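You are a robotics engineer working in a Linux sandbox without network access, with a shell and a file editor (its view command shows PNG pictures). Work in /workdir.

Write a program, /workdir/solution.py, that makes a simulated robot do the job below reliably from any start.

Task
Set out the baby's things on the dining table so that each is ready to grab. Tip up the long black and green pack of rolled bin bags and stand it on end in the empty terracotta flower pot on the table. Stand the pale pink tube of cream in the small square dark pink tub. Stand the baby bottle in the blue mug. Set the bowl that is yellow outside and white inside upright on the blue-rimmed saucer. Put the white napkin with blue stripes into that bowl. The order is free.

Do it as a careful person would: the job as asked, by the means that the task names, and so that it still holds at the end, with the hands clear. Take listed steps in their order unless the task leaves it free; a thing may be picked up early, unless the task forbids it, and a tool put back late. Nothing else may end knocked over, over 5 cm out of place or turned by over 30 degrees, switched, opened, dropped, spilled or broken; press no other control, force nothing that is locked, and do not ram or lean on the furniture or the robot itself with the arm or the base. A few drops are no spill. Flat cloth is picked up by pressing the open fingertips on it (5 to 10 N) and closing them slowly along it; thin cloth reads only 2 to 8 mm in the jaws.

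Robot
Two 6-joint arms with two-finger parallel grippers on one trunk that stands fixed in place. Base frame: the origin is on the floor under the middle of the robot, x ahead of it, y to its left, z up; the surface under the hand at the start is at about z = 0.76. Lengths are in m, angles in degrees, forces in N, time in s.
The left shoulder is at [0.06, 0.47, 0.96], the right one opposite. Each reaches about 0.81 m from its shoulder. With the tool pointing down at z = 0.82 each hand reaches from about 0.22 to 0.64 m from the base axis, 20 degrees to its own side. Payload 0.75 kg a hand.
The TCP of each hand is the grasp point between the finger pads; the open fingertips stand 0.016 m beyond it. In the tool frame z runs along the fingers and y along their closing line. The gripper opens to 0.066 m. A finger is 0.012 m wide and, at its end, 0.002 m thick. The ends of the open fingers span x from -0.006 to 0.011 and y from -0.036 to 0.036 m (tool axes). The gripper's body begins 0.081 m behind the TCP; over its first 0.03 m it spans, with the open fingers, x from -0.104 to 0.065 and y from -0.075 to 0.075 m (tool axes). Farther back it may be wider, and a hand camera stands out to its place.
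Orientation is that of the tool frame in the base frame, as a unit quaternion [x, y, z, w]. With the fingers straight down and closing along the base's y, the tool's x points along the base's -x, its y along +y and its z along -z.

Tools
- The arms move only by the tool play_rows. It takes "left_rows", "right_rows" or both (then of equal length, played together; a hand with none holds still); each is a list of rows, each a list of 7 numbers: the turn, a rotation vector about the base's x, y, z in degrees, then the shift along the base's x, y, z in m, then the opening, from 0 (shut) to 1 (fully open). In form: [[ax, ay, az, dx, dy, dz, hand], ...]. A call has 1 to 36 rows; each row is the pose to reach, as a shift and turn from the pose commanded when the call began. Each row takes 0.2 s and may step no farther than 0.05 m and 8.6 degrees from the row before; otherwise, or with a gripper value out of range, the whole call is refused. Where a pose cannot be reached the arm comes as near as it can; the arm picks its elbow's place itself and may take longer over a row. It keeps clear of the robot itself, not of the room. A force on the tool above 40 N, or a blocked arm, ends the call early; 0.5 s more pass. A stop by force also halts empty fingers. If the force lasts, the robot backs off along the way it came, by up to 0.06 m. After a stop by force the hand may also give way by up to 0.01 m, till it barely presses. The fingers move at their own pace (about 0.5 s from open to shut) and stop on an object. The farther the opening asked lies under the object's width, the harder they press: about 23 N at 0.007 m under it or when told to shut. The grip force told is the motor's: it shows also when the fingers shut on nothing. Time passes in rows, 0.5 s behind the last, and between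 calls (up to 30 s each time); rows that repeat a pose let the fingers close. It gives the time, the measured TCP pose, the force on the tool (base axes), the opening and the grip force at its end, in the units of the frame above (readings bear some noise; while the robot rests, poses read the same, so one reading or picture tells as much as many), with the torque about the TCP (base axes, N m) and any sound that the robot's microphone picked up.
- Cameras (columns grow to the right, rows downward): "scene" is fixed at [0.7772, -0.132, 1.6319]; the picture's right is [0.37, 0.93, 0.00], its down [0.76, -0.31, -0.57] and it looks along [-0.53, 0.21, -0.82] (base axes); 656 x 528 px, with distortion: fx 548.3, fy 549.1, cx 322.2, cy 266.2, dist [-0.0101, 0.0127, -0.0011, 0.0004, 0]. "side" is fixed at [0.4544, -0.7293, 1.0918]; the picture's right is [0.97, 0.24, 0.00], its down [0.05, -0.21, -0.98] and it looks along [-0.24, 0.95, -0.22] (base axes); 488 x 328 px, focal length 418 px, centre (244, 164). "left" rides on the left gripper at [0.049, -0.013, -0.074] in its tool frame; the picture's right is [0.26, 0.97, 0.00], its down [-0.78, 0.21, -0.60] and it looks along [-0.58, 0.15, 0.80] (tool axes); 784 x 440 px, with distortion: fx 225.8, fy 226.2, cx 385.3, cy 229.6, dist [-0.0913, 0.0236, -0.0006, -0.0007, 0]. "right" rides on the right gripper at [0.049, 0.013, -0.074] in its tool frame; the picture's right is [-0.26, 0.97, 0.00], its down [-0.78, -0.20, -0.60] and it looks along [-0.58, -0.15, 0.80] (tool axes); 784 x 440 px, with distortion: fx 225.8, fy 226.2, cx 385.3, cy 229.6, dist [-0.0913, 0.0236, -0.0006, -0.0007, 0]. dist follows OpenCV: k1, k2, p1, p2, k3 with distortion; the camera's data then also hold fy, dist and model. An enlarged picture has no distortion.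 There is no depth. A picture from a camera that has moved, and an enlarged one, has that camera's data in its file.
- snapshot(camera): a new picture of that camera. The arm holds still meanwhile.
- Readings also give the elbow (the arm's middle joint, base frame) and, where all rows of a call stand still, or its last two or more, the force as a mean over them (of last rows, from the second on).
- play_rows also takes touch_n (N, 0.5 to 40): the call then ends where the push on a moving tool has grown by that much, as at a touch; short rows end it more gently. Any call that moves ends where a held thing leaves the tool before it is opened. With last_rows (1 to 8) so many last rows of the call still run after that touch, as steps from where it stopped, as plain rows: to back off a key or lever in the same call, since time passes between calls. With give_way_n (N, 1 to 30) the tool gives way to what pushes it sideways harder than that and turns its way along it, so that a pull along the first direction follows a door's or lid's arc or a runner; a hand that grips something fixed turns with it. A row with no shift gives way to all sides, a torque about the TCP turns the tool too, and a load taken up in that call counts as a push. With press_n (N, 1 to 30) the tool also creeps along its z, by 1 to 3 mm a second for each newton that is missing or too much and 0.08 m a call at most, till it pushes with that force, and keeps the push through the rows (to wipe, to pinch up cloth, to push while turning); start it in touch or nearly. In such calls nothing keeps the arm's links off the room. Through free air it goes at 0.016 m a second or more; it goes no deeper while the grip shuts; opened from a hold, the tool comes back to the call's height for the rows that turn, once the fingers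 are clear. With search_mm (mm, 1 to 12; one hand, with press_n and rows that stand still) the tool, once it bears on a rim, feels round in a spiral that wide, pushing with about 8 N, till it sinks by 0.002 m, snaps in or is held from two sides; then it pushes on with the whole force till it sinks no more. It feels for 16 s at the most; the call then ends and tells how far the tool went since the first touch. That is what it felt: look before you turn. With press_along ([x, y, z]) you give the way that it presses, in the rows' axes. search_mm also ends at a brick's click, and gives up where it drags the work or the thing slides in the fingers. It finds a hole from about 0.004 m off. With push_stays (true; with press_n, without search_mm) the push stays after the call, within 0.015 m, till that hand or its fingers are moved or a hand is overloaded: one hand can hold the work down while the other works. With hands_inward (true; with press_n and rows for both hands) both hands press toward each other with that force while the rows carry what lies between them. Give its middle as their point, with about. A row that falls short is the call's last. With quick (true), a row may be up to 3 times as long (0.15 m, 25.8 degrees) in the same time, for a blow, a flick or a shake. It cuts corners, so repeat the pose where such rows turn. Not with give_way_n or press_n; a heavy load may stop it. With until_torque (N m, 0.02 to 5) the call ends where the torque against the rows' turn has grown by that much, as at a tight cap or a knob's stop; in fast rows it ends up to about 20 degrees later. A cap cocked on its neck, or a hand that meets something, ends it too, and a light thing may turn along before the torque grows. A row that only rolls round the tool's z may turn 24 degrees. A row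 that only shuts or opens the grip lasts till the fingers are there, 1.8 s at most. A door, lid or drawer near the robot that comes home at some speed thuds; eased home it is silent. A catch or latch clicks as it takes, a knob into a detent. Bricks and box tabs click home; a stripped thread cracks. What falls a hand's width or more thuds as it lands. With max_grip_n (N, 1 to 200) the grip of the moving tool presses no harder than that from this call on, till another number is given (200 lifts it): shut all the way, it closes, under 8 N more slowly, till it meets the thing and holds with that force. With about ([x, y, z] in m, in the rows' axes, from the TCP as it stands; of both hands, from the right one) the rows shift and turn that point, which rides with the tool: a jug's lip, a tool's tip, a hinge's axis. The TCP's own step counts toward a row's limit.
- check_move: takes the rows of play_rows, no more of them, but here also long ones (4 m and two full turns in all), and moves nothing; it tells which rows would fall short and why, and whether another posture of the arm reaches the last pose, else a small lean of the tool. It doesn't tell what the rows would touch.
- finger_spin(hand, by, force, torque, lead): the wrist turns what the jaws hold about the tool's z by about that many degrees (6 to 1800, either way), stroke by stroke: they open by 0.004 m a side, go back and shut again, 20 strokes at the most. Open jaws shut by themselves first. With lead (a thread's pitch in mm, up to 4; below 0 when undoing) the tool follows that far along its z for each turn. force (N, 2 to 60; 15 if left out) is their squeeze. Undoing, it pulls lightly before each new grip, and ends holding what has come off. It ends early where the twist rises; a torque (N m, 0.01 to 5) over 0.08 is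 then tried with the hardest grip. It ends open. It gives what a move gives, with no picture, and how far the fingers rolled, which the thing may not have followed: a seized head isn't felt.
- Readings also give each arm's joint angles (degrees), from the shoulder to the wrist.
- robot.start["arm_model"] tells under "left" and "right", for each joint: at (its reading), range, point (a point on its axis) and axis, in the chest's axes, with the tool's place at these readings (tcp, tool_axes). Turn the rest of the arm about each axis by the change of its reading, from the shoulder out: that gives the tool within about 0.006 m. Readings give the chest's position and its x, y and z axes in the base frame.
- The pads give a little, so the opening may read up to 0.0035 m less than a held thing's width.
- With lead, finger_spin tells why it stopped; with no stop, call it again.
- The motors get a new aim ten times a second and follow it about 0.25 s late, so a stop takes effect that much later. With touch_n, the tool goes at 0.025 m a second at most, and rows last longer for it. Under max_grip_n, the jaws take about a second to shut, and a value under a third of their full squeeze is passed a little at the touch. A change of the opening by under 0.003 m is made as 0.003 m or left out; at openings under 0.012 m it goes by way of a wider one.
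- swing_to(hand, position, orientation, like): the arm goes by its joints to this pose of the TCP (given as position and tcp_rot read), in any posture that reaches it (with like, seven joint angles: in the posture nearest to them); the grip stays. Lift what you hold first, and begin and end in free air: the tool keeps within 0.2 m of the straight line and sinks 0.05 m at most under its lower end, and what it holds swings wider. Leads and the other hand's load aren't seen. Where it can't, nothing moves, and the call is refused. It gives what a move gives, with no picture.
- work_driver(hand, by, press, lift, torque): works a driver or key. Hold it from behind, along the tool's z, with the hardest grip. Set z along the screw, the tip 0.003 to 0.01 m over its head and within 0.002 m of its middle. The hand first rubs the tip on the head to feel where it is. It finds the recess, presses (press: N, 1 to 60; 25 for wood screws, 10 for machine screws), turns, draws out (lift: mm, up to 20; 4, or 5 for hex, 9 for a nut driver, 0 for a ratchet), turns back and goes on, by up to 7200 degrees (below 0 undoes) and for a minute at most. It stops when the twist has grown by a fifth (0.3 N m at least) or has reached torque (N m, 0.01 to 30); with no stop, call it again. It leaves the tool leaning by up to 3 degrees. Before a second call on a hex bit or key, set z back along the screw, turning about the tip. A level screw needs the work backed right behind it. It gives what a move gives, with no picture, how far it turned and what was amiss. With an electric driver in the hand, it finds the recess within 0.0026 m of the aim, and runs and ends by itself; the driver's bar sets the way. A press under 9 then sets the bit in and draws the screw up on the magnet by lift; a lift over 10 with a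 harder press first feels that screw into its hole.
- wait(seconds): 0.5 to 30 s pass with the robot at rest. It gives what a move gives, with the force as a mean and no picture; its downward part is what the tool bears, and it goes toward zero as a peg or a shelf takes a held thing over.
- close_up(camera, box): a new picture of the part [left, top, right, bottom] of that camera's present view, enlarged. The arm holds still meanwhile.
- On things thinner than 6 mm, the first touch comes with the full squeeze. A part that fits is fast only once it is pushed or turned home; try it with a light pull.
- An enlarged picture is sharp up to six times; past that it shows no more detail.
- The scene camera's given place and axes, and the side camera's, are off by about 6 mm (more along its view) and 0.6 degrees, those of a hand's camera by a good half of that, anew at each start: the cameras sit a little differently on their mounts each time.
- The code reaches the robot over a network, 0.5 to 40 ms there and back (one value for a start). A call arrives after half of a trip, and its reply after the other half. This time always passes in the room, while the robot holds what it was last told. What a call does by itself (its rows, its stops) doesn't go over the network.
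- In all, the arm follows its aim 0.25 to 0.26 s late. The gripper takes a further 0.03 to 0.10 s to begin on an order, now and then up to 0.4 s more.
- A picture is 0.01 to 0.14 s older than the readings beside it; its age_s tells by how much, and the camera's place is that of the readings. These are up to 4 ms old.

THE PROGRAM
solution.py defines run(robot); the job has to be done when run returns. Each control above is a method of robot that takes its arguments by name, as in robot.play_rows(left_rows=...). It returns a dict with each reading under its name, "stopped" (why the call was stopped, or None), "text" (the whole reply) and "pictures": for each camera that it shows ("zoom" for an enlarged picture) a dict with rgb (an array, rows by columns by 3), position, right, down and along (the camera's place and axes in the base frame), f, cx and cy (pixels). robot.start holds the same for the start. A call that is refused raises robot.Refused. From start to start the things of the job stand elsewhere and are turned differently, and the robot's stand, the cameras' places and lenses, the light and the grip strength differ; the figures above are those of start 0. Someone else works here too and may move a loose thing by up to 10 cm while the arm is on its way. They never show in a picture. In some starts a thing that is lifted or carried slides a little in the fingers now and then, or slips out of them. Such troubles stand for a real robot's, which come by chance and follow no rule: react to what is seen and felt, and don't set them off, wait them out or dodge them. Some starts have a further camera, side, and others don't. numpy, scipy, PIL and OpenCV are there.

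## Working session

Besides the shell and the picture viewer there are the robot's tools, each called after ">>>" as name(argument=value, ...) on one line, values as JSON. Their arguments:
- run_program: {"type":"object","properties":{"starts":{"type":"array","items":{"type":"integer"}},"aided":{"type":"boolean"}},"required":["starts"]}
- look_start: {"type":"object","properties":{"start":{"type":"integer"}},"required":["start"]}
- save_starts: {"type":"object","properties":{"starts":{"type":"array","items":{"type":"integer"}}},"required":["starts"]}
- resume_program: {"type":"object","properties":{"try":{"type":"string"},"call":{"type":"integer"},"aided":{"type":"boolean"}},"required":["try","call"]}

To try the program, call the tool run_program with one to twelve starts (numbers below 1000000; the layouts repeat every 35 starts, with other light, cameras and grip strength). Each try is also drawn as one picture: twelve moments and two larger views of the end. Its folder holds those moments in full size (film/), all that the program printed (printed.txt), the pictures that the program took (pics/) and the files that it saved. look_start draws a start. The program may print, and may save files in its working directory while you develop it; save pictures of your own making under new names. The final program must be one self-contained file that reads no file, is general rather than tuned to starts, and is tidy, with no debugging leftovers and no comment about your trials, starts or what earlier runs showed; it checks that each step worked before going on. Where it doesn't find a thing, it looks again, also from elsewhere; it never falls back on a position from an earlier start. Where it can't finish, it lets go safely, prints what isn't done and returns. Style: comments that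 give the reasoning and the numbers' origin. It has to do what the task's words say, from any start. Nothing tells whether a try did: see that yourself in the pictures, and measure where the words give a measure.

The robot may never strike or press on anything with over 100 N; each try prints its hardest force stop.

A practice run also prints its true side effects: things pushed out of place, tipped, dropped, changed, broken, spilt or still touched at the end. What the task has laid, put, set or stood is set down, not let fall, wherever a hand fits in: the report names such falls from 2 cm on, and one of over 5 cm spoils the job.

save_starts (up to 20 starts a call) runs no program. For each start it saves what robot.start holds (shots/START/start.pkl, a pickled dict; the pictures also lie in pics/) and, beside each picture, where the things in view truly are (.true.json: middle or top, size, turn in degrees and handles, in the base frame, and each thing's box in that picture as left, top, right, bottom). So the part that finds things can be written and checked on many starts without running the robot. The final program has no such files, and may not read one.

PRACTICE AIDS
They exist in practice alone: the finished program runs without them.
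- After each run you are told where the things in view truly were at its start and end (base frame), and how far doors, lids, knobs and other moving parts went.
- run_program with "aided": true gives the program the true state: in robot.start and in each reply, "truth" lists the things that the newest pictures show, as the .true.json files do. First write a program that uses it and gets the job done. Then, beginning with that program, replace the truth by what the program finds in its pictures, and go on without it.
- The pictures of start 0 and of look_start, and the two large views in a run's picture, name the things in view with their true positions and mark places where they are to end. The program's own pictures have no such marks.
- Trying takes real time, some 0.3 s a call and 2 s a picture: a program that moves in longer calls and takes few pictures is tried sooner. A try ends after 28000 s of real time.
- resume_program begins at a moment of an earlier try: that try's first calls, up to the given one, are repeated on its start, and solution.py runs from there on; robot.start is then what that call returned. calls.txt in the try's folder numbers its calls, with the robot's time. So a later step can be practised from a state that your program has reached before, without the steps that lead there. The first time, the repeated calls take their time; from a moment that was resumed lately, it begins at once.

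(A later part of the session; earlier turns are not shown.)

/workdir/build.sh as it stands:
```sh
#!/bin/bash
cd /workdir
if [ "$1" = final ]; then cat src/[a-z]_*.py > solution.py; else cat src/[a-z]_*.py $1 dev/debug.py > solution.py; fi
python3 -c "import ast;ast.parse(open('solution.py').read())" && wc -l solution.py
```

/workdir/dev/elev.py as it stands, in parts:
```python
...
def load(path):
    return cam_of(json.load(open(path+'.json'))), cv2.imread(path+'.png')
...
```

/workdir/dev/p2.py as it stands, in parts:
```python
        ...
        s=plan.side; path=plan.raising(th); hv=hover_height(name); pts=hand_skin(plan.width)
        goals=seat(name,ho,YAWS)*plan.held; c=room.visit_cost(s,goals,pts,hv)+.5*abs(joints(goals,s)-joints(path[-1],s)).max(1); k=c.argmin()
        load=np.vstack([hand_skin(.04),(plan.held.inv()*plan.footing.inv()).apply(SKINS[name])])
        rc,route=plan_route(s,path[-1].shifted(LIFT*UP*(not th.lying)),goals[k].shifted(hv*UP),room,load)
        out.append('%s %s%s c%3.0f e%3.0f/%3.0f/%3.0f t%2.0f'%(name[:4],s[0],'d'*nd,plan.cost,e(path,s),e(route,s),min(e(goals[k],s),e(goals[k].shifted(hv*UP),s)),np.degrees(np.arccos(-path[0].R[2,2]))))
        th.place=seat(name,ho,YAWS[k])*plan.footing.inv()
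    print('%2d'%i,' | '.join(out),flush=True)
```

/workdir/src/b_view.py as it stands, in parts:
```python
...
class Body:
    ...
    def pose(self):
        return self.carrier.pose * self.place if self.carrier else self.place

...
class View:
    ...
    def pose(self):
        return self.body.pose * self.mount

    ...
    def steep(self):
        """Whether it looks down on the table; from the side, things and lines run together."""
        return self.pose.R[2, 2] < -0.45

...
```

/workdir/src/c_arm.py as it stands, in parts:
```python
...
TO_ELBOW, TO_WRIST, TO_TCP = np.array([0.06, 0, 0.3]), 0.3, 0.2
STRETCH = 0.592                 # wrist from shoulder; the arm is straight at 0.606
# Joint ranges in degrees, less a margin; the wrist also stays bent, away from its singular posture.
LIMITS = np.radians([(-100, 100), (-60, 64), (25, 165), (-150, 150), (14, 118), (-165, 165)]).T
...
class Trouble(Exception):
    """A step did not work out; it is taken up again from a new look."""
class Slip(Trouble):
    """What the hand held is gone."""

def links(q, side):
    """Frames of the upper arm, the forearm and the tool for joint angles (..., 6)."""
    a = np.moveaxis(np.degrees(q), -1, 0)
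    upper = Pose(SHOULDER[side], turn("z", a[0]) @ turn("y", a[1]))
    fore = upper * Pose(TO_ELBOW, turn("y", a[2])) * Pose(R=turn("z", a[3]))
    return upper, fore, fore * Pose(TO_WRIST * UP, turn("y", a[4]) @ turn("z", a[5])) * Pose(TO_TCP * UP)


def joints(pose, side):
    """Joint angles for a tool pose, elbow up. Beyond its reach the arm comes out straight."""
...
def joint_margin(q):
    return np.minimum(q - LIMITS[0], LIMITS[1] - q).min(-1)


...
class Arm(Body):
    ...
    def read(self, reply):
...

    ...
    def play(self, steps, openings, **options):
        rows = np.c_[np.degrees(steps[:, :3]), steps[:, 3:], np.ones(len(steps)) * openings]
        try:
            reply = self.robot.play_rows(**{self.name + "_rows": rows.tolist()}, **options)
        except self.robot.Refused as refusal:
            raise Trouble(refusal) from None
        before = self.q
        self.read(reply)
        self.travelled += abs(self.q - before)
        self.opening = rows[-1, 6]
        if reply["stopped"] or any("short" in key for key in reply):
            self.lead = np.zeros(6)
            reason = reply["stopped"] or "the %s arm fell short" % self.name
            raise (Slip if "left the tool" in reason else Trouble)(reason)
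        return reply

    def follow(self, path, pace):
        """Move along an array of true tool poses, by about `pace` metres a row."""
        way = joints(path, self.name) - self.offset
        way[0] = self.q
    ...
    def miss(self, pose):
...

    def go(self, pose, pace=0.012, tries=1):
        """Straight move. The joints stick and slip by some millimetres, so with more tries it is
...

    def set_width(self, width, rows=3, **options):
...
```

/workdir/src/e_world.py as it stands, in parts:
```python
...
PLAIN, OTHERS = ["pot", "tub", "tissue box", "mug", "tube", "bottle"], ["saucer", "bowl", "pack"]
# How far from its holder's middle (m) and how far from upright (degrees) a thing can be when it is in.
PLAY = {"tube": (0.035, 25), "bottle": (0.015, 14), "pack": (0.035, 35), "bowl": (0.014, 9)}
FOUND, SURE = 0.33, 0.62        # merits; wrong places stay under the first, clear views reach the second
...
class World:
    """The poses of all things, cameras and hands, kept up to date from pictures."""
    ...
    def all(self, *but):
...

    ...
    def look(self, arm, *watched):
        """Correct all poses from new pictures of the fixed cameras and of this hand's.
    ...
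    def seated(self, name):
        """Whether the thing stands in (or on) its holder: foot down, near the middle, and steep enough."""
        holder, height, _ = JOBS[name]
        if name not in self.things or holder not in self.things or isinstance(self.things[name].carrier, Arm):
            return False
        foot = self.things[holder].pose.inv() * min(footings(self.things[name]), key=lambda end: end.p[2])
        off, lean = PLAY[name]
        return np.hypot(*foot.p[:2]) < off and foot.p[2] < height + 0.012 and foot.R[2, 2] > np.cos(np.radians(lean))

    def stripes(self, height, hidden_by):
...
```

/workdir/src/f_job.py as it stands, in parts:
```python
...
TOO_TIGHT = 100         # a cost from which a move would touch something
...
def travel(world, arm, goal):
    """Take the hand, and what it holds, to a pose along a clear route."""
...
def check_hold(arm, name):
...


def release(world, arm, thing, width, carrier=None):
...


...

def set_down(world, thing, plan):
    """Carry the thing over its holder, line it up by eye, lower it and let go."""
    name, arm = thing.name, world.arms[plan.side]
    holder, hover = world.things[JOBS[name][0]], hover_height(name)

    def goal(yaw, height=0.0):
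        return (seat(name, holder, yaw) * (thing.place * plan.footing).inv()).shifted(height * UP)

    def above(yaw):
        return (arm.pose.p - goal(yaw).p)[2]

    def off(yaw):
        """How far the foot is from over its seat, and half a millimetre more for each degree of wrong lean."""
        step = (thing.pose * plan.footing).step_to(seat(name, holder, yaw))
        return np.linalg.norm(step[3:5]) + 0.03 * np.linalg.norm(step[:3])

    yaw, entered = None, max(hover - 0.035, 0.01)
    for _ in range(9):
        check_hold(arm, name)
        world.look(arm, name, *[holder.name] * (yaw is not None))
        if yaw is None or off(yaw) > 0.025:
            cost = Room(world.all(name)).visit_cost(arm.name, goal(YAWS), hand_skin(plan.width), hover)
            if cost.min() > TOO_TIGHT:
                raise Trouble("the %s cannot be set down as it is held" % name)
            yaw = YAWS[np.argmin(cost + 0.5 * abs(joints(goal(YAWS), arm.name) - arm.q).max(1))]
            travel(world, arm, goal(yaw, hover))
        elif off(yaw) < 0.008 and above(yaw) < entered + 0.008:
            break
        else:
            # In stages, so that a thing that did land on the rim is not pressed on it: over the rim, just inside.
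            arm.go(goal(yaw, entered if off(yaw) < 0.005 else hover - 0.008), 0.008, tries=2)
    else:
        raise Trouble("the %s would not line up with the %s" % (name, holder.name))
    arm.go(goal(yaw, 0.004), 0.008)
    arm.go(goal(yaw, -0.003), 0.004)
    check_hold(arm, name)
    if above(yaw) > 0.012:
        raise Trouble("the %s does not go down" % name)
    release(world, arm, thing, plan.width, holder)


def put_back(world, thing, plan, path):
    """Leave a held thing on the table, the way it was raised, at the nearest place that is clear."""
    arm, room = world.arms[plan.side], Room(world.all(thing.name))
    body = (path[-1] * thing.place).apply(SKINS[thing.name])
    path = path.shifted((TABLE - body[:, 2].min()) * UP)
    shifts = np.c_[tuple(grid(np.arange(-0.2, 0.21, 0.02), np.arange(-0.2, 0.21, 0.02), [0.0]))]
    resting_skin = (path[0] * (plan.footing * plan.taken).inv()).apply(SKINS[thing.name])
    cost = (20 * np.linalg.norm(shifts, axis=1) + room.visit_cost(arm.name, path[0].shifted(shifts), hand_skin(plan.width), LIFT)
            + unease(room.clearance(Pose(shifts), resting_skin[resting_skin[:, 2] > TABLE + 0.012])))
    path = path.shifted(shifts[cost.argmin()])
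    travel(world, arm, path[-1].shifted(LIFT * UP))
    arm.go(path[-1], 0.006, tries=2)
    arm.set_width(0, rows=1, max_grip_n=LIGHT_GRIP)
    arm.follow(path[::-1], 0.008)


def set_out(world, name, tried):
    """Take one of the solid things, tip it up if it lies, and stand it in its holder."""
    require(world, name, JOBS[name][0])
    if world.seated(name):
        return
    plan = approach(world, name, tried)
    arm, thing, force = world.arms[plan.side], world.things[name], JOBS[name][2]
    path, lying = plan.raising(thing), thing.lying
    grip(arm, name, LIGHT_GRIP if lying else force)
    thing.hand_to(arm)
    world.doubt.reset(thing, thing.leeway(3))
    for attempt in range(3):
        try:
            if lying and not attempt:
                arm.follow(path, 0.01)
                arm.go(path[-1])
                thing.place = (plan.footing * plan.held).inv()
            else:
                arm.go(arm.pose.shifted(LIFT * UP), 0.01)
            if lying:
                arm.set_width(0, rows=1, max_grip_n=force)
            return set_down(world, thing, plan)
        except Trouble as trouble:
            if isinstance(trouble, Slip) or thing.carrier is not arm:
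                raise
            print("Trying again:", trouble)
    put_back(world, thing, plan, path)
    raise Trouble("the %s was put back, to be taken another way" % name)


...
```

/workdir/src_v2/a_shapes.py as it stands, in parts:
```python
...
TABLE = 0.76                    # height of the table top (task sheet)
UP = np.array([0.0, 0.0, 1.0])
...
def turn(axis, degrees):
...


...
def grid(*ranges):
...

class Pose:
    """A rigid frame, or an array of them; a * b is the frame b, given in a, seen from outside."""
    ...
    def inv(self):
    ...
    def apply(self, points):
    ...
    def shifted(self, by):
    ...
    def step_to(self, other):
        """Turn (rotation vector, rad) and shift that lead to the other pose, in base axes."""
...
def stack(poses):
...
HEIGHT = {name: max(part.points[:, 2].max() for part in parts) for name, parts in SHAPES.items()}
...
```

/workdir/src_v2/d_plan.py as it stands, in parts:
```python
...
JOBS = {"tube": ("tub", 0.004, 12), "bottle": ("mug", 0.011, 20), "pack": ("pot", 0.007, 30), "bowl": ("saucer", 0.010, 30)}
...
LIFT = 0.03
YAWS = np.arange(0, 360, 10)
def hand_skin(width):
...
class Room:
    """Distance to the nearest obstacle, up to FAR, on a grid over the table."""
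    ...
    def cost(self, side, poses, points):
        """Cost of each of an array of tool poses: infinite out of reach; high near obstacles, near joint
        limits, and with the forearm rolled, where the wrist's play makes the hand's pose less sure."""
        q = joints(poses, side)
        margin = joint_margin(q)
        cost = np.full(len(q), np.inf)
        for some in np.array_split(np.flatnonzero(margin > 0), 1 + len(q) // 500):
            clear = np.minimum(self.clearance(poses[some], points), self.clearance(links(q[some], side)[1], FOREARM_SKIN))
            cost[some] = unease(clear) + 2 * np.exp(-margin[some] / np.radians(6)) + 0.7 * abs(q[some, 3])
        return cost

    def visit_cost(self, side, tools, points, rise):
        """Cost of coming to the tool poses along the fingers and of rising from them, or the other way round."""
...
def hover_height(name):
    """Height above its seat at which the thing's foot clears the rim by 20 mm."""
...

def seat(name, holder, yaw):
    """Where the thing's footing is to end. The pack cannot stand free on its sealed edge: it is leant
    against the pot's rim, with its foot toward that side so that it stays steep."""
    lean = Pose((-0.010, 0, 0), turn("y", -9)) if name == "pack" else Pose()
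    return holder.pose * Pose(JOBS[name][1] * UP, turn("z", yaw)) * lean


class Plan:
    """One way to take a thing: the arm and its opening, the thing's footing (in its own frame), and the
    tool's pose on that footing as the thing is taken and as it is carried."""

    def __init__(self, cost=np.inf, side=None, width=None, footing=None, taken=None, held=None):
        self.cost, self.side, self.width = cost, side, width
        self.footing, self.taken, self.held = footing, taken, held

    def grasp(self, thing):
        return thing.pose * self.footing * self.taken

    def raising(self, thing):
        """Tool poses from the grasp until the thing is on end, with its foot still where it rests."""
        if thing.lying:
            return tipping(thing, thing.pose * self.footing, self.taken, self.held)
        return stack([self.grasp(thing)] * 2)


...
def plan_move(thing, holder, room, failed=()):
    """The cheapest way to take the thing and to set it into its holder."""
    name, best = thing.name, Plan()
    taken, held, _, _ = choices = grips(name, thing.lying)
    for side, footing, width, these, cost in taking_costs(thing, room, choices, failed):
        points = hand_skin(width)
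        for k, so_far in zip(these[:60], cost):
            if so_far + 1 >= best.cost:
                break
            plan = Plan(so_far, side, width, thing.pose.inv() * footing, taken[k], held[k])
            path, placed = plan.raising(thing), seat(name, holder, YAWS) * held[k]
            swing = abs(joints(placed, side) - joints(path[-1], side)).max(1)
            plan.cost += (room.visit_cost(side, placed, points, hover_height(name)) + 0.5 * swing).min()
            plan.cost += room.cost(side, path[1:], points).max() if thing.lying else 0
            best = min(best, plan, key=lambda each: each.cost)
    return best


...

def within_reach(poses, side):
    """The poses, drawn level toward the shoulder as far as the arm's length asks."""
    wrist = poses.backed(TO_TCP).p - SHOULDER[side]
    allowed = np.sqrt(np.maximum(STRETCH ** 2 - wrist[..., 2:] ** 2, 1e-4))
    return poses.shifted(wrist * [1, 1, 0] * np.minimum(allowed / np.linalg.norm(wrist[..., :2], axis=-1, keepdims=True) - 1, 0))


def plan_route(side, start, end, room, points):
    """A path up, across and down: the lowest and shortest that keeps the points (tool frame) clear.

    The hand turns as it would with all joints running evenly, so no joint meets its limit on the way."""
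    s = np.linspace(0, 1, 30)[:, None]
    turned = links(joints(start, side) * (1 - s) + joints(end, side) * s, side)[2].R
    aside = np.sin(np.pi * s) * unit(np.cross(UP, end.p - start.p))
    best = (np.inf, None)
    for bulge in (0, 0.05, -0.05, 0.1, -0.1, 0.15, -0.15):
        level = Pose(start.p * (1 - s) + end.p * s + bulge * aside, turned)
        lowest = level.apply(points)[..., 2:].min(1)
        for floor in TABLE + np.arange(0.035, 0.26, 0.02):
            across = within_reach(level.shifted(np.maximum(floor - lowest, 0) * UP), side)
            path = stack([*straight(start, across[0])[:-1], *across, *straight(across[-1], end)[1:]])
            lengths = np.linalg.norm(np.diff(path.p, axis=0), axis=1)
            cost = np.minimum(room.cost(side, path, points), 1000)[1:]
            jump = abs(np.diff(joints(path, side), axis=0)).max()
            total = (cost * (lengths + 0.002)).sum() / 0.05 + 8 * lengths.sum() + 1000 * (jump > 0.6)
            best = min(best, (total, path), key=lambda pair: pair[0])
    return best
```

>>> run_program(starts=[44,52], aided=true)

```text
start 44: the program ran to its end; ended at 141 s after 92 calls; force stops 3, the hardest at 40 N; side effects: none; picture: runs/018_start44/film.png
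truly, at the start (base frame, m): roll of bin bags middle [0.279, 0.16, 0.786], turned -90.0 degrees; flower pot top [0.502, 0.204, 0.767], turned -67.0 degrees; hand cream tube middle [0.343, 0.108, 0.815], turned -178.0 degrees; pink caddy top [0.405, 0.007, 0.764], turned -70.0 degrees; baby bottle middle [0.329, -0.112, 0.842], turned 115.0 degrees; tea mug top [0.419, -0.149, 0.765], turned 91.0 degrees; breakfast bowl middle [0.553, -0.066, 0.793], turned -6.0 degrees; saucer middle [0.314, 0.356, 0.769], turned -90.0 degrees; napkin middle [0.481, 0.421, 0.762], its own corners [[0.397, 0.47, 0.76], [0.397, 0.47, 0.761], [0.396, 0.469, 0.761], [0.397, 0.47, 0.761]], 28% lying open; tea mug middle [0.419, -0.135, 0.805], turned 91.0 degrees; sponge caddy middle [0.405, 0.007, 0.792], turned -70.0 degrees; flower pot middle [0.502, 0.204, 0.814], turned -67.0 degrees
truly, at the end (base frame, m): roll of bin bags middle [0.279, 0.16, 0.786], turned -90.0 degrees; flower pot top [0.502, 0.204, 0.767], turned -67.0 degrees; hand cream tube middle [0.343, 0.108, 0.815], turned -178.0 degrees; pink caddy top [0.405, 0.007, 0.764], turned -70.0 degrees; baby bottle middle [0.329, -0.112, 0.842], turned 115.0 degrees; tea mug top [0.419, -0.149, 0.765], turned 91.0 degrees; breakfast bowl middle [0.553, -0.066, 0.793], turned -6.0 degrees; saucer middle [0.314, 0.356, 0.769], turned -90.0 degrees; napkin middle [0.481, 0.421, 0.762], its own corners [[0.397, 0.47, 0.76], [0.397, 0.47, 0.761], [0.396, 0.469, 0.761], [0.397, 0.47, 0.761]], 28% lying open; flower pot middle [0.502, 0.204, 0.814], turned -67.0 degrees; sponge caddy middle [0.405, 0.007, 0.792], turned -70.0 degrees; tea mug middle [0.419, -0.135, 0.805], turned 91.0 degrees; table mat middle [0.87, 0.194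, 0.762], its own corners [[0.694, 0.343, 0.762], [0.782, -0.007, 0.762], [1.036, 0.047, 0.762], [0.949, 0.397, 0.762]], 100% lying open; eucalyptus vase middle [0.906, 0.224, 0.94], turned -90.0 degrees; pompom toy middle [0.634, 0.441, 0.79]
1.2 0.02 75:76/19 F19 | 55:53/33 F29 | 45:46/37 F10 | 35:35/43 F33 | 45:45/39 F34 | 55:54/32 F30 | 75:75/19 F22
1.2 0.008 75:75/19 F4 | 55:55/32 F27 | 45:45/38 F30 | 35:35/43 F35 | 45:45/39 F34 | 55:55/32 F29 | 75:75/19 F22
1.2 0.003 75:75/19 F7 | 55:56/31 F23 | 45:45/38 F32 | 35:35/43 F33 | 45:44/39 F34 | 55:55/31 F29 | 75:75/19 F22
1.08 0.02 75:76/33 F18 | 55:56/45 F28 | 45:44/51 F27 | 35:36/55 F37 | 45:STOP41/53 F28 | 55:54/47 F32 | 75:74/34 F24
1.08 0.008 75:76/34 F21 | 55:56/43 F27 | 45:44/51 F32 | 35:36/55 F35 | 45:STOP41/53 F33 | 55:54/47 F32 | 75:75/33 F23
1.08 0.003 75:75/33 F19 | 55:55/45 F28 | 45:44/50 F31 | 35:36/55 F36 | 45:STOP39/54 F35 | 55:54/47 F31 | 75:75/34 F25

start 52: the program ran to its end; ended at 143 s after 91 calls; force stops 5, the hardest at 40 N; side effects: none; picture: runs/018_start52/film.png
truly, at the start (base frame, m): roll of bin bags middle [0.229, 0.11, 0.786], turned -90.0 degrees; flower pot top [0.37, 0.11, 0.767], turned -90.0 degrees; hand cream tube middle [0.281, -0.105, 0.815], turned -17.0 degrees; pink caddy top [0.307, -0.036, 0.764], turned 91.0 degrees; baby bottle middle [0.254, -0.207, 0.842], turned 116.0 degrees; tea mug top [0.465, -0.123, 0.765], turned -65.0 degrees; breakfast bowl middle [0.511, 0.017, 0.793], turned -89.0 degrees; saucer middle [0.27, 0.3, 0.769], turned -90.0 degrees; napkin middle [0.431, 0.371, 0.762], its own corners [[0.347, 0.42, 0.76], [0.347, 0.42, 0.761], [0.346, 0.419, 0.761], [0.347, 0.42, 0.761]], 28% lying open; sponge caddy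 middle [0.307, -0.036, 0.792], turned 91.0 degrees; flower pot middle [0.37, 0.11, 0.814], turned -90.0 degrees; tea mug middle [0.471, -0.136, 0.805], turned -65.0 degrees
truly, at the end (base frame, m): roll of bin bags middle [0.229, 0.11, 0.786], turned -90.0 degrees; flower pot top [0.37, 0.11, 0.767], turned -90.0 degrees; hand cream tube middle [0.281, -0.105, 0.815], turned -17.0 degrees; pink caddy top [0.307, -0.036, 0.764], turned 91.0 degrees; baby bottle middle [0.254, -0.207, 0.842], turned 116.0 degrees; tea mug top [0.465, -0.123, 0.765], turned -65.0 degrees; breakfast bowl middle [0.511, 0.017, 0.793], turned -89.0 degrees; saucer middle [0.27, 0.3, 0.769], turned -90.0 degrees; napkin middle [0.431, 0.371, 0.762], its own corners [[0.347, 0.42, 0.76], [0.347, 0.42, 0.761], [0.346, 0.419, 0.761], [0.347, 0.42, 0.761]], 28% lying open; tea mug middle [0.471, -0.136, 0.805], turned -65.0 degrees; flower pot middle [0.37, 0.11, 0.814], turned -90.0 degrees; table mat middle [0.82, 0.144, 0.762], its own corners [[0.644, 0.293, 0.762], [0.732, -0.057, 0.762], [0.986, -0.002, 0.762], [0.899, 0.347, 0.762]], 100% lying open; eucalyptus vase middle [0.856, 0.174, 0.94], turned -90.0 degrees; sponge caddy middle [0.307, -0.036, 0.792], turned 91.0 degrees; pompom toy middle [0.584, 0.391, 0.79]; greeting card middle [0.792, 0.412, 0.827], turned -48.0 degrees
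1.2 0.02 75:75/19 F20 | 55:55/32 F28 | 45:45/38 F30 | 35:34/43 F34 | 45:44/39 F35 | 55:55/32 F31 | 75:75/19 F24
1.2 0.008 75:75/19 F2 | 55:55/31 F28 | 45:46/37 F30 | 35:36/43 F33 | 45:44/39 F36 | 55:54/32 F31 | 75:75/19 F24
1.2 0.003 75:76/19 F3 | 55:55/32 F26 | 45:45/38 F31 | 35:34/43 F34 | 45:44/39 F35 | 55:54/32 F27 | 75:76/19 F23
1.08 0.02 75:76/33 F20 | 55:56/45 F29 | 45:44/50 F33 | 35:35/55 F35 | 45:STOP39/54 F34 | 55:STOP44/52 F33 | 75:74/35 F25
1.08 0.008 75:75/34 F17 | 55:56/44 F24 | 45:45/50 F24 | 35:36/55 F36 | 45:STOP40/53 F35 | 55:54/47 F33 | 75:75/33 F26
1.08 0.003 75:75/33 F12 | 55:55/45 F26 | 45:45/50 F32 | 35:35/56 F18 | 45:STOP38/55 F31 | 55:STOP42/54 F25 | 75:75/34 F19
```

```bash
cd /workdir && python3 - <<'E'
def sub(f,a,b):
    s=open(f).read(); assert s.count(a)==1,(f,a,s.count(a)); open(f,'w').write(s.replace(a,b))
sub('src/c_arm.py','''STRETCH = 0.592                 # wrist from shoulder; the arm is straight at 0.606
''','''# Joint friction reads as a force along the arm that grows as the elbow straightens: some 24 N at
# an elbow angle of 75 degrees, 32 N at 55, and the 40 N that stop a call at about 42.
STRAINED = np.radians(50)
STRETCH, EASY_STRETCH = 0.585, 0.555        # wrist from shoulder, at elbow angles of 42 and 59 degrees
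''')
sub('src/d_plan.py','''        """Cost of each of an array of tool poses: infinite out of reach; high near obstacles, near joint
        limits, and with the forearm rolled, where the wrist's play makes the hand's pose less sure."""''','''        """Cost of each of an array of tool poses: infinite out of reach; high near obstacles and joint limits,
        with the arm stretched, and with the forearm rolled, where the wrist's play makes the hand's pose less sure."""''')
sub('src/d_plan.py','''        return cost

    def visit_cost''','''        return cost + np.exp((STRAINED - q[:, 2]) / np.radians(7))

    def visit_cost''')
sub('src/d_plan.py','def within_reach(poses, side):','def within_reach(poses, side, stretch=STRETCH):')
sub('src/d_plan.py','STRETCH ** 2 - wrist','stretch ** 2 - wrist')
sub('src/d_plan.py','''        for floor in TABLE + np.arange(0.035, 0.26, 0.02):
            across = within_reach(level.shifted(np.maximum(floor - lowest, 0) * UP), side)''','''        for floor, stretch in zip(*grid(TABLE + np.arange(0.035, 0.26, 0.02), [STRETCH, EASY_STRETCH])):
            across = within_reach(level.shifted(np.maximum(floor - lowest, 0) * UP), side, stretch)''')
E
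sed -i 's/np.arccos(-path\[0\].R\[2,2\])/np.arccos(-path[0].R[2,2].clip(-1,1))/' dev/p2.py
time (python3 dev/p2.py $(seq 0 17) > /tmp/a1 &  python3 dev/p2.py $(seq 18 34) > /tmp/a2; wait); cat /tmp/a1 /tmp/a2
```

```text
 0 tube l c  7 e 71/ 60/ 89 t30 | bott r c  3 e113/ 72/ 76 t 8 | pack ld c  8 e116/ 68/ 73 t23 | bowl l c  3 e 62/ 59/121 t18
 1 tube l c  6 e 92/ 68/ 72 t 8 | bott r c  3 e104/ 62/ 67 t 0 | pack lddd c 27 e 92/ 96/108 t18 | bowl l c  3 e 61/ 59/122 t16
 2 tube l c  6 e 73/ 60/ 83 t15 | bott r c  4 e126/ 54/ 54 t15 | pack ld c  9 e123/ 72/ 77 t30 | bowl l c  2 e 75/ 72/123 t16
 3 tube r c  9 e 74/ 61/ 66 t15 | bott r c  3 e101/ 68/ 73 t 0 | pack l c 10 e104/ 59/ 64 t37 | bowl l c  5 e 58/ 57/ 96 t27
 4 tube l c  8 e 72/ 59/ 66 t 8 | bott r c  3 e106/ 66/ 71 t 0 | pack ld c  8 e122/ 72/ 77 t30 | bowl l c  2 e 80/ 76/121 t16
 5 tube r c  6 e 93/ 60/ 65 t 8 | bott r c  3 e105/ 71/ 76 t 0 | pack ld c 11 e114/ 61/ 67 t30 | bowl l c  3 e 62/ 59/117 t18
 6 tube r c  5 e 92/ 64/ 68 t30 | bott r c  3 e114/ 67/ 72 t 0 | pack l c  6 e 76/ 84/ 88 t15 | bowl l c  3 e 61/ 59/121 t18
 7 tube r c  6 e 77/ 67/ 74 t30 | bott r c  3 e126/ 69/ 74 t 7 | pack ld c  5 e 99/ 62/ 67 t 0 | bowl l c  5 e 73/ 59/119 t18
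 8 tube l c  5 e 95/ 81/ 84 t30 | bott r c  3 e119/ 73/ 77 t 8 | pack l c 12 e107/ 66/ 71 t10 | bowl l c  4 e 59/ 57/118 t18
 9 tube l c  5 e105/ 70/ 73 t30 | bott r c  3 e 91/ 59/ 67 t 0 | pack l c  4 e101/ 76/ 81 t 0 | bowl l c 11 e 51/ 50/105 t40
10 tube l c  5 e 94/ 71/ 74 t30 | bott r c  3 e115/ 66/ 70 t 0 | pack ld c  6 e113/ 68/ 72 t 7 | bowl l c  3 e 72/ 68/119 t18
11 tube l c  7 e 78/ 67/ 74 t23 | bott r c  3 e115/ 66/ 71 t 8 | pack l c 15 e 85/ 88/ 93 t16 | bowl l c  3 e 65/ 59/113 t18
12 tube r c  5 e 81/ 59/ 62 t30 | bott r c  3 e112/ 71/ 75 t 8 | pack l c  9 e105/ 65/ 70 t37 | bowl l c  6 e 52/ 50/110 t16
13 tube l c  7 e 58/ 56/ 59 t30 | bott r c  3 e112/ 66/ 70 t 8 | pack l c  5 e 66/ 76/ 83 t15 | bowl l c  5 e 59/ 58/100 t27
14 tube l c  5 e 92/ 82/ 85 t30 | bott r c  3 e104/ 66/ 71 t 0 | pack l c 19 e 98/ 64/ 69 t21 | bowl l c  3 e 72/ 59/123 t16
15 tube l c  5 e 90/ 72/ 76 t30 | bott r c  3 e104/ 61/ 66 t 8 | pack l c 16 e104/ 65/ 70 t10 | bowl l c  7 e 64/ 59/118 t18
16 tube r c 13 e 70/ 59/ 73 t30 | bott r c  3 e 90/ 62/ 67 t 0 | pack l c  4 e 80/ 56/ 56 t 8 | bowl l c 16 e 46/ 45/ 95 t40
17 tube r c  8 e 99/ 65/ 69 t 0 | bott r c  4 e132/ 64/ 68 t15 | pack ld c 11 e 97/ 63/ 69 t23 | bowl l c  6 e 55/ 54/109 t27
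18 tube r c  6 e 77/ 66/ 74 t30 | bott r c  4 e117/ 59/ 60 t15 | pack ld c 18 e 70/ 67/ 87 t16 | bowl l c  2 e 79/ 74/118 t16
19 tube l c  7 e 86/ 76/ 91 t30 | bott r c  3 e116/ 62/ 67 t 8 | pack ldd c 14 e 85/ 63/ 76 t 0 | bowl l c  3 e 73/ 66/127 t16
20 tube l c  5 e 83/ 74/ 90 t30 | bott r c  4 e117/ 62/ 66 t15 | pack l c  9 e 98/ 65/ 70 t10 | bowl l c  4 e 63/ 59/129 t16
21 tube l c  7 e 84/ 72/ 76 t 8 | bott r c  3 e 99/ 66/ 71 t 8 | pack ld c 16 e103/ 96/104 t 5 | bowl l c  3 e 72/ 62/119 t16
22 tube r c  8 e 72/ 59/ 66 t15 | bott r c  3 e110/ 66/ 71 t 7 | pack l c  4 e 94/ 66/ 71 t 0 | bowl l c 10 e 53/ 51/101 t34
23 tube r c  7 e 91/ 71/ 75 t30 | bott r c  3 e108/ 79/ 83 t 0 | pack l c  5 e 64/ 73/ 84 t15 | bowl l c  3 e 69/ 59/129 t16
24 tube l c  7 e 84/ 60/ 64 t30 | bott r c  3 e116/ 68/ 72 t15 | pack l c 13 e 60/ 70/ 78 t30 | bowl l c  4 e 55/ 53/121 t18
25 tube r c  6 e118/ 71/ 74 t30 | bott r c  4 e119/ 52/ 52 t15 | pack l c  4 e 94/ 66/ 71 t 0 | bowl l c  7 e 55/ 53/107 t18
26 tube r c  9 e 75/ 65/ 75 t30 | bott r c  3 e119/ 73/ 77 t 8 | pack l c  8 e 72/ 82/ 92 t15 | bowl l c  7 e 53/ 51/100 t27
27 tube l c  6 e 88/ 73/ 76 t30 | bott r c  3 e110/ 70/ 75 t 0 | pack ld c  6 e101/ 61/ 66 t 7 | bowl l c  4 e 56/ 54/111 t18
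28 tube l c  5 e 82/ 59/ 60 t23 | bott r c  3 e109/ 79/ 83 t 0 | pack l c 12 e 59/ 69/ 74 t30 | bowl l c  4 e 61/ 59/102 t22
29 tube l c  6 e 63/ 59/ 70 t30 | bott r c  9 e121/ 39/ 39 t15 | pack ld c 17 e 86/ 96/106 t23 | bowl l c  3 e 69/ 62/118 t16
30 tube r c  6 e 96/ 66/ 71 t15 | bott r c  4 e113/ 55/ 55 t15 | pack l c 10 e 85/ 67/ 72 t10 | bowl l c  3 e 66/ 59/121 t18
31 tube l c  6 e 78/ 68/ 79 t30 | bott r c  3 e112/ 68/ 72 t 0 | pack ld c 10 e 96/ 91/103 t10 | bowl l c  4 e 61/ 59/119 t18
32 tube l c  7 e 69/ 59/ 94 t23 | bott l c  9 e 75/ 51/ 51 t53 | pack ld c  7 e110/ 91/ 96 t 0 | bowl l c  5 e 87/ 77/118 t18
33 tube l c  5 e 77/ 67/ 76 t30 | bott r c  3 e105/ 61/ 65 t 8 | pack l c  7 e 84/ 87/ 91 t23 | bowl l c  3 e 68/ 59/115 t16
34 tube r c  5 e 79/ 59/ 62 t 0 | bott r c  4 e123/ 53/ 53 t15 | pack l c 11 e 68/ 70/ 77 t23 | bowl l c  3 e 62/ 59/118 t16
real	3m1.666s
user	5m3.559s
sys	0m23.671s
```

```bash
cd /workdir && python3 - <<'E'
def sub(f,a,b):
    s=open(f).read(); assert s.count(a)==1,(f,a,s.count(a)); open(f,'w').write(s.replace(a,b))
sub('src/c_arm.py','''def links(q, side):''','''class Strain(Trouble):
    """A stop by force with the arm so far stretched that the joints' friction alone can cause it."""


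def links(q, side):''')
sub('src/c_arm.py','''            raise (Slip if "left the tool" in reason else Trouble)(reason)
        return reply

    def follow(self, path, pace):
        """Move along an array of true tool poses, by about `pace` metres a row."""
''','''            strained = "force" in reason and self.q[2] < STRAINED + np.radians(5)
            raise (Slip if "left the tool" in reason else Strain if strained else Trouble)(reason)
        return reply

    def follow(self, path, pace):
        """Move along an array of true tool poses. A stretched arm that is stopped goes on from where it is."""
        for _ in range(3):
            try:
                return self.drive(path, pace)
            except Strain:
                nearest = np.argmin([self.miss(pose) for pose in path[:-1]])
                path = stack([self.pose, *path[nearest + 1:]])
        self.drive(path, pace)

    def drive(self, path, pace):
        """Play the rows for a path, about `pace` metres and at most 5 degrees each."""
''')
s=open('src/d_plan.py').read()
a=s.index('def seat('); b=s.index('class Plan:')
s=s[:a]+'''def seats(name):
    """The ways in which the thing's footing can end, in its holder's frame. The pack cannot stand free on its
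    sealed edge: it is leant against the pot's rim, with its foot toward that side so that it stays steep."""
    yaw, toward = grid(YAWS, [-1, 1] if name == "pack" else [0])
    return Pose(JOBS[name][1] * UP, turn("z", yaw)) * Pose(np.outer(toward, [0.01, 0, 0]), turn("y", 9 * toward))


'''+s[b:]
open('src/d_plan.py','w').write(s)
sub('src/d_plan.py','seat(name, holder, YAWS) * held[k]','holder.pose * seats(name) * held[k]')
s=open('src/f_job.py').read()
a=s.index('def set_down('); b=s.index('def put_back(')
s=s[:a]+'''def set_down(world, thing, plan):
    """Carry the thing over its holder, line it up by eye, lower it and let go."""
    name, arm = thing.name, world.arms[plan.side]
    holder, hover = world.things[JOBS[name][0]], hover_height(name)

    def goal(seat, height=0.0):
        return (holder.pose * seat * (thing.place * plan.footing).inv()).shifted(height * UP)

    def above(seat):
        return (arm.pose.p - goal(seat).p)[2]

    def off(seat):
        """How far the foot is from over its seat, and half a millimetre more for each degree of wrong lean."""
        step = (thing.pose * plan.footing).step_to(holder.pose * seat)
        return np.linalg.norm(step[3:5]) + 0.03 * np.linalg.norm(step[:3])

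    seat, entered = None, max(hover - 0.035, 0.01)
    for _ in range(9):
        check_hold(arm, name)
        world.look(arm, name, *[holder.name] * (seat is not None))
        if seat is None or off(seat) > 0.025:
            goals = goal(seats(name))
            cost = Room(world.all(name)).visit_cost(arm.name, goals, hand_skin(plan.width), hover)
            if cost.min() > TOO_TIGHT:
                raise Trouble("the %s cannot be set down as it is held" % name)
            seat = seats(name)[np.argmin(cost + 0.5 * abs(joints(goals, arm.name) - arm.q).max(1))]
            travel(world, arm, goal(seat, hover))
        elif off(seat) < 0.008 and above(seat) < entered + 0.008:
            break
        else:
            # In stages, so that a thing that did land on the rim is not pressed on it: over the rim, just inside.
            arm.go(goal(seat, entered if off(seat) < 0.005 else hover - 0.008), 0.008, tries=2)
    else:
        raise Trouble("the %s would not line up with the %s" % (name, holder.name))
    arm.go(goal(seat, 0.004), 0.008)
    arm.go(goal(seat, -0.003), 0.004)
    check_hold(arm, name)
    if above(seat) > 0.012:
        raise Trouble("the %s does not go down" % name)
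    release(world, arm, thing, plan.width, holder)


'''+s[b:]
open('src/f_job.py','w').write(s)
sub('src/f_job.py','''                arm.go(arm.pose.shifted(LIFT * UP), 0.01)
''','''                arm.go(within_reach(arm.pose.shifted(LIFT * UP), arm.name), 0.01)
''')
sub('src/e_world.py','''# How far from its holder's middle (m) and how far from upright (degrees) a thing can be when it is in.
PLAY = {"tube": (0.035, 25), "bottle": (0.015, 14), "pack": (0.035, 35), "bowl": (0.014, 9)}''','''# How far from the middle of its holder's opening (m) and how far from upright (degrees) a thing can be when it is in.
PLAY = {"tube": (0.04, 35), "bottle": (0.02, 16), "pack": (0.045, 35), "bowl": (0.014, 9)}''')
sub('src/e_world.py','''        off, lean = PLAY[name]
        return np.hypot(*foot.p[:2]) < off and foot.p[2] < height + 0.012 and foot.R[2, 2] > np.cos(np.radians(lean))''','''        off, lean = PLAY[name]
        at_rim = foot.apply((HEIGHT[holder] - height) * UP)
        return np.hypot(*at_rim[:2]) < off and foot.p[2] < height + 0.018 and foot.R[2, 2] > np.cos(np.radians(lean))''')
E
sed -i 's/goals=seat(name,ho,YAWS)\*plan.held/goals=ho.pose*seats(name)*plan.held/; s/th.place=seat(name,ho,YAWS\[k\])\*plan.footing.inv()/th.place=ho.pose*seats(name)[k]*plan.footing.inv(); out[-1]+=" L%+d"%np.sign((seats(name)[k].R.T@UP)[0].round(3))/' dev/p2.py
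python3 dev/p2.py 0 1 9 16 25 29 | cut -c1-200; grep -n "seat(" src/*.py
```

```text
 0 tube l c  7 e 71/ 60/ 89 t30 L+0 | bott r c  3 e113/ 72/ 76 t 8 L+0 | pack ld c  8 e116/ 68/ 73 t23 L+1 | bowl l c  3 e 62/ 59/121 t18 L+0
 1 tube l c  6 e 92/ 68/ 72 t 8 L+0 | bott r c  3 e104/ 62/ 67 t 0 L+0 | pack lddd c 27 e 92/ 96/108 t18 L+1 | bowl l c  3 e 61/ 59/122 t16 L+0
 9 tube l c  5 e105/ 70/ 73 t30 L+0 | bott r c  3 e 91/ 59/ 67 t 0 L+0 | pack l c  4 e101/ 76/ 81 t 0 L+1 | bowl l c 11 e 51/ 50/105 t40 L+0
16 tube r c 13 e 70/ 59/ 73 t30 L+0 | bott r c  3 e 90/ 62/ 67 t 0 L+0 | pack l c  4 e 80/ 62/ 77 t 8 L-1 | bowl l c 16 e 46/ 45/ 95 t40 L+0
25 tube r c  6 e118/ 71/ 74 t30 L+0 | bott r c  4 e119/ 52/ 52 t15 L+0 | pack l c  4 e 94/ 66/ 71 t 0 L+1 | bowl l c  7 e 55/ 53/107 t18 L+0
29 tube l c  6 e 63/ 59/ 70 t30 L+0 | bott r c  9 e121/ 39/ 39 t15 L+0 | pack ld c 17 e 86/ 96/106 t23 L+1 | bowl l c  3 e 69/ 62/118 t16 L+0
```

```bash
cd /workdir && cat > dev/x_drop.py <<'E'


# practice of the recovery: the tube and the bottle are let fall once
_sd = set_down
_dropped = set()
def set_down(world, thing, plan):
    if thing.name in _dropped:
        return _sd(world, thing, plan)
    _dropped.add(thing.name); arm = world.arms[plan.side]
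    arm.go(within_reach(arm.pose.shifted(0.02 * UP), arm.name))
    cands = [arm.pose * Pose(R=turn("y", a)) for a in (-28, 28)]
    arm.go(max(cands, key=lambda p: joint_margin(joints(p, arm.name))))
    arm.set_width(0.066, rows=1)
    raise Slip("practice drop")
World.undone = lambda self: [n for n in ("tube", "bottle") if not self.seated(n)]
E
./build.sh dev/x_drop.py; python3 - <<'E'
import cv2,numpy as np,json,glob
ims=[]
for i,c in ((0,'side'),(3,'side'),(6,'side'),(9,'side'),(0,'right'),(3,'right'),(0,'scene'),(9,'scene')):
    T=json.load(open(f'/workdir/shots/{i}/pics/000_{c}.true.json'))['things']
    t=[x for x in T if x['name']=='hand cream tube']
    if not t: continue
    b=[k for k in t[0] if 'box' in k or 'pix' in k][0]; l,tp,r,bt=map(int,t[0][b]); im=cv2.imread(f'/workdir/shots/{i}/pics/000_{c}.png')
    cx,cy=(l+r)//2,(tp+bt)//2; h=max(r-l,bt-tp)//2+8
    ims.append(cv2.resize(im[max(cy-h,0):cy+h,max(cx-h,0):cx+h],(260,260),interpolation=cv2.INTER_CUBIC))
while len(ims)%4: ims.append(ims[0]*0)
cv2.imwrite('/workdir/view/tubes.png',np.vstack([np.hstack(ims[k:k+4]) for k in range(0,len(ims),4)]))
E
```

```text
1674 solution.py
```

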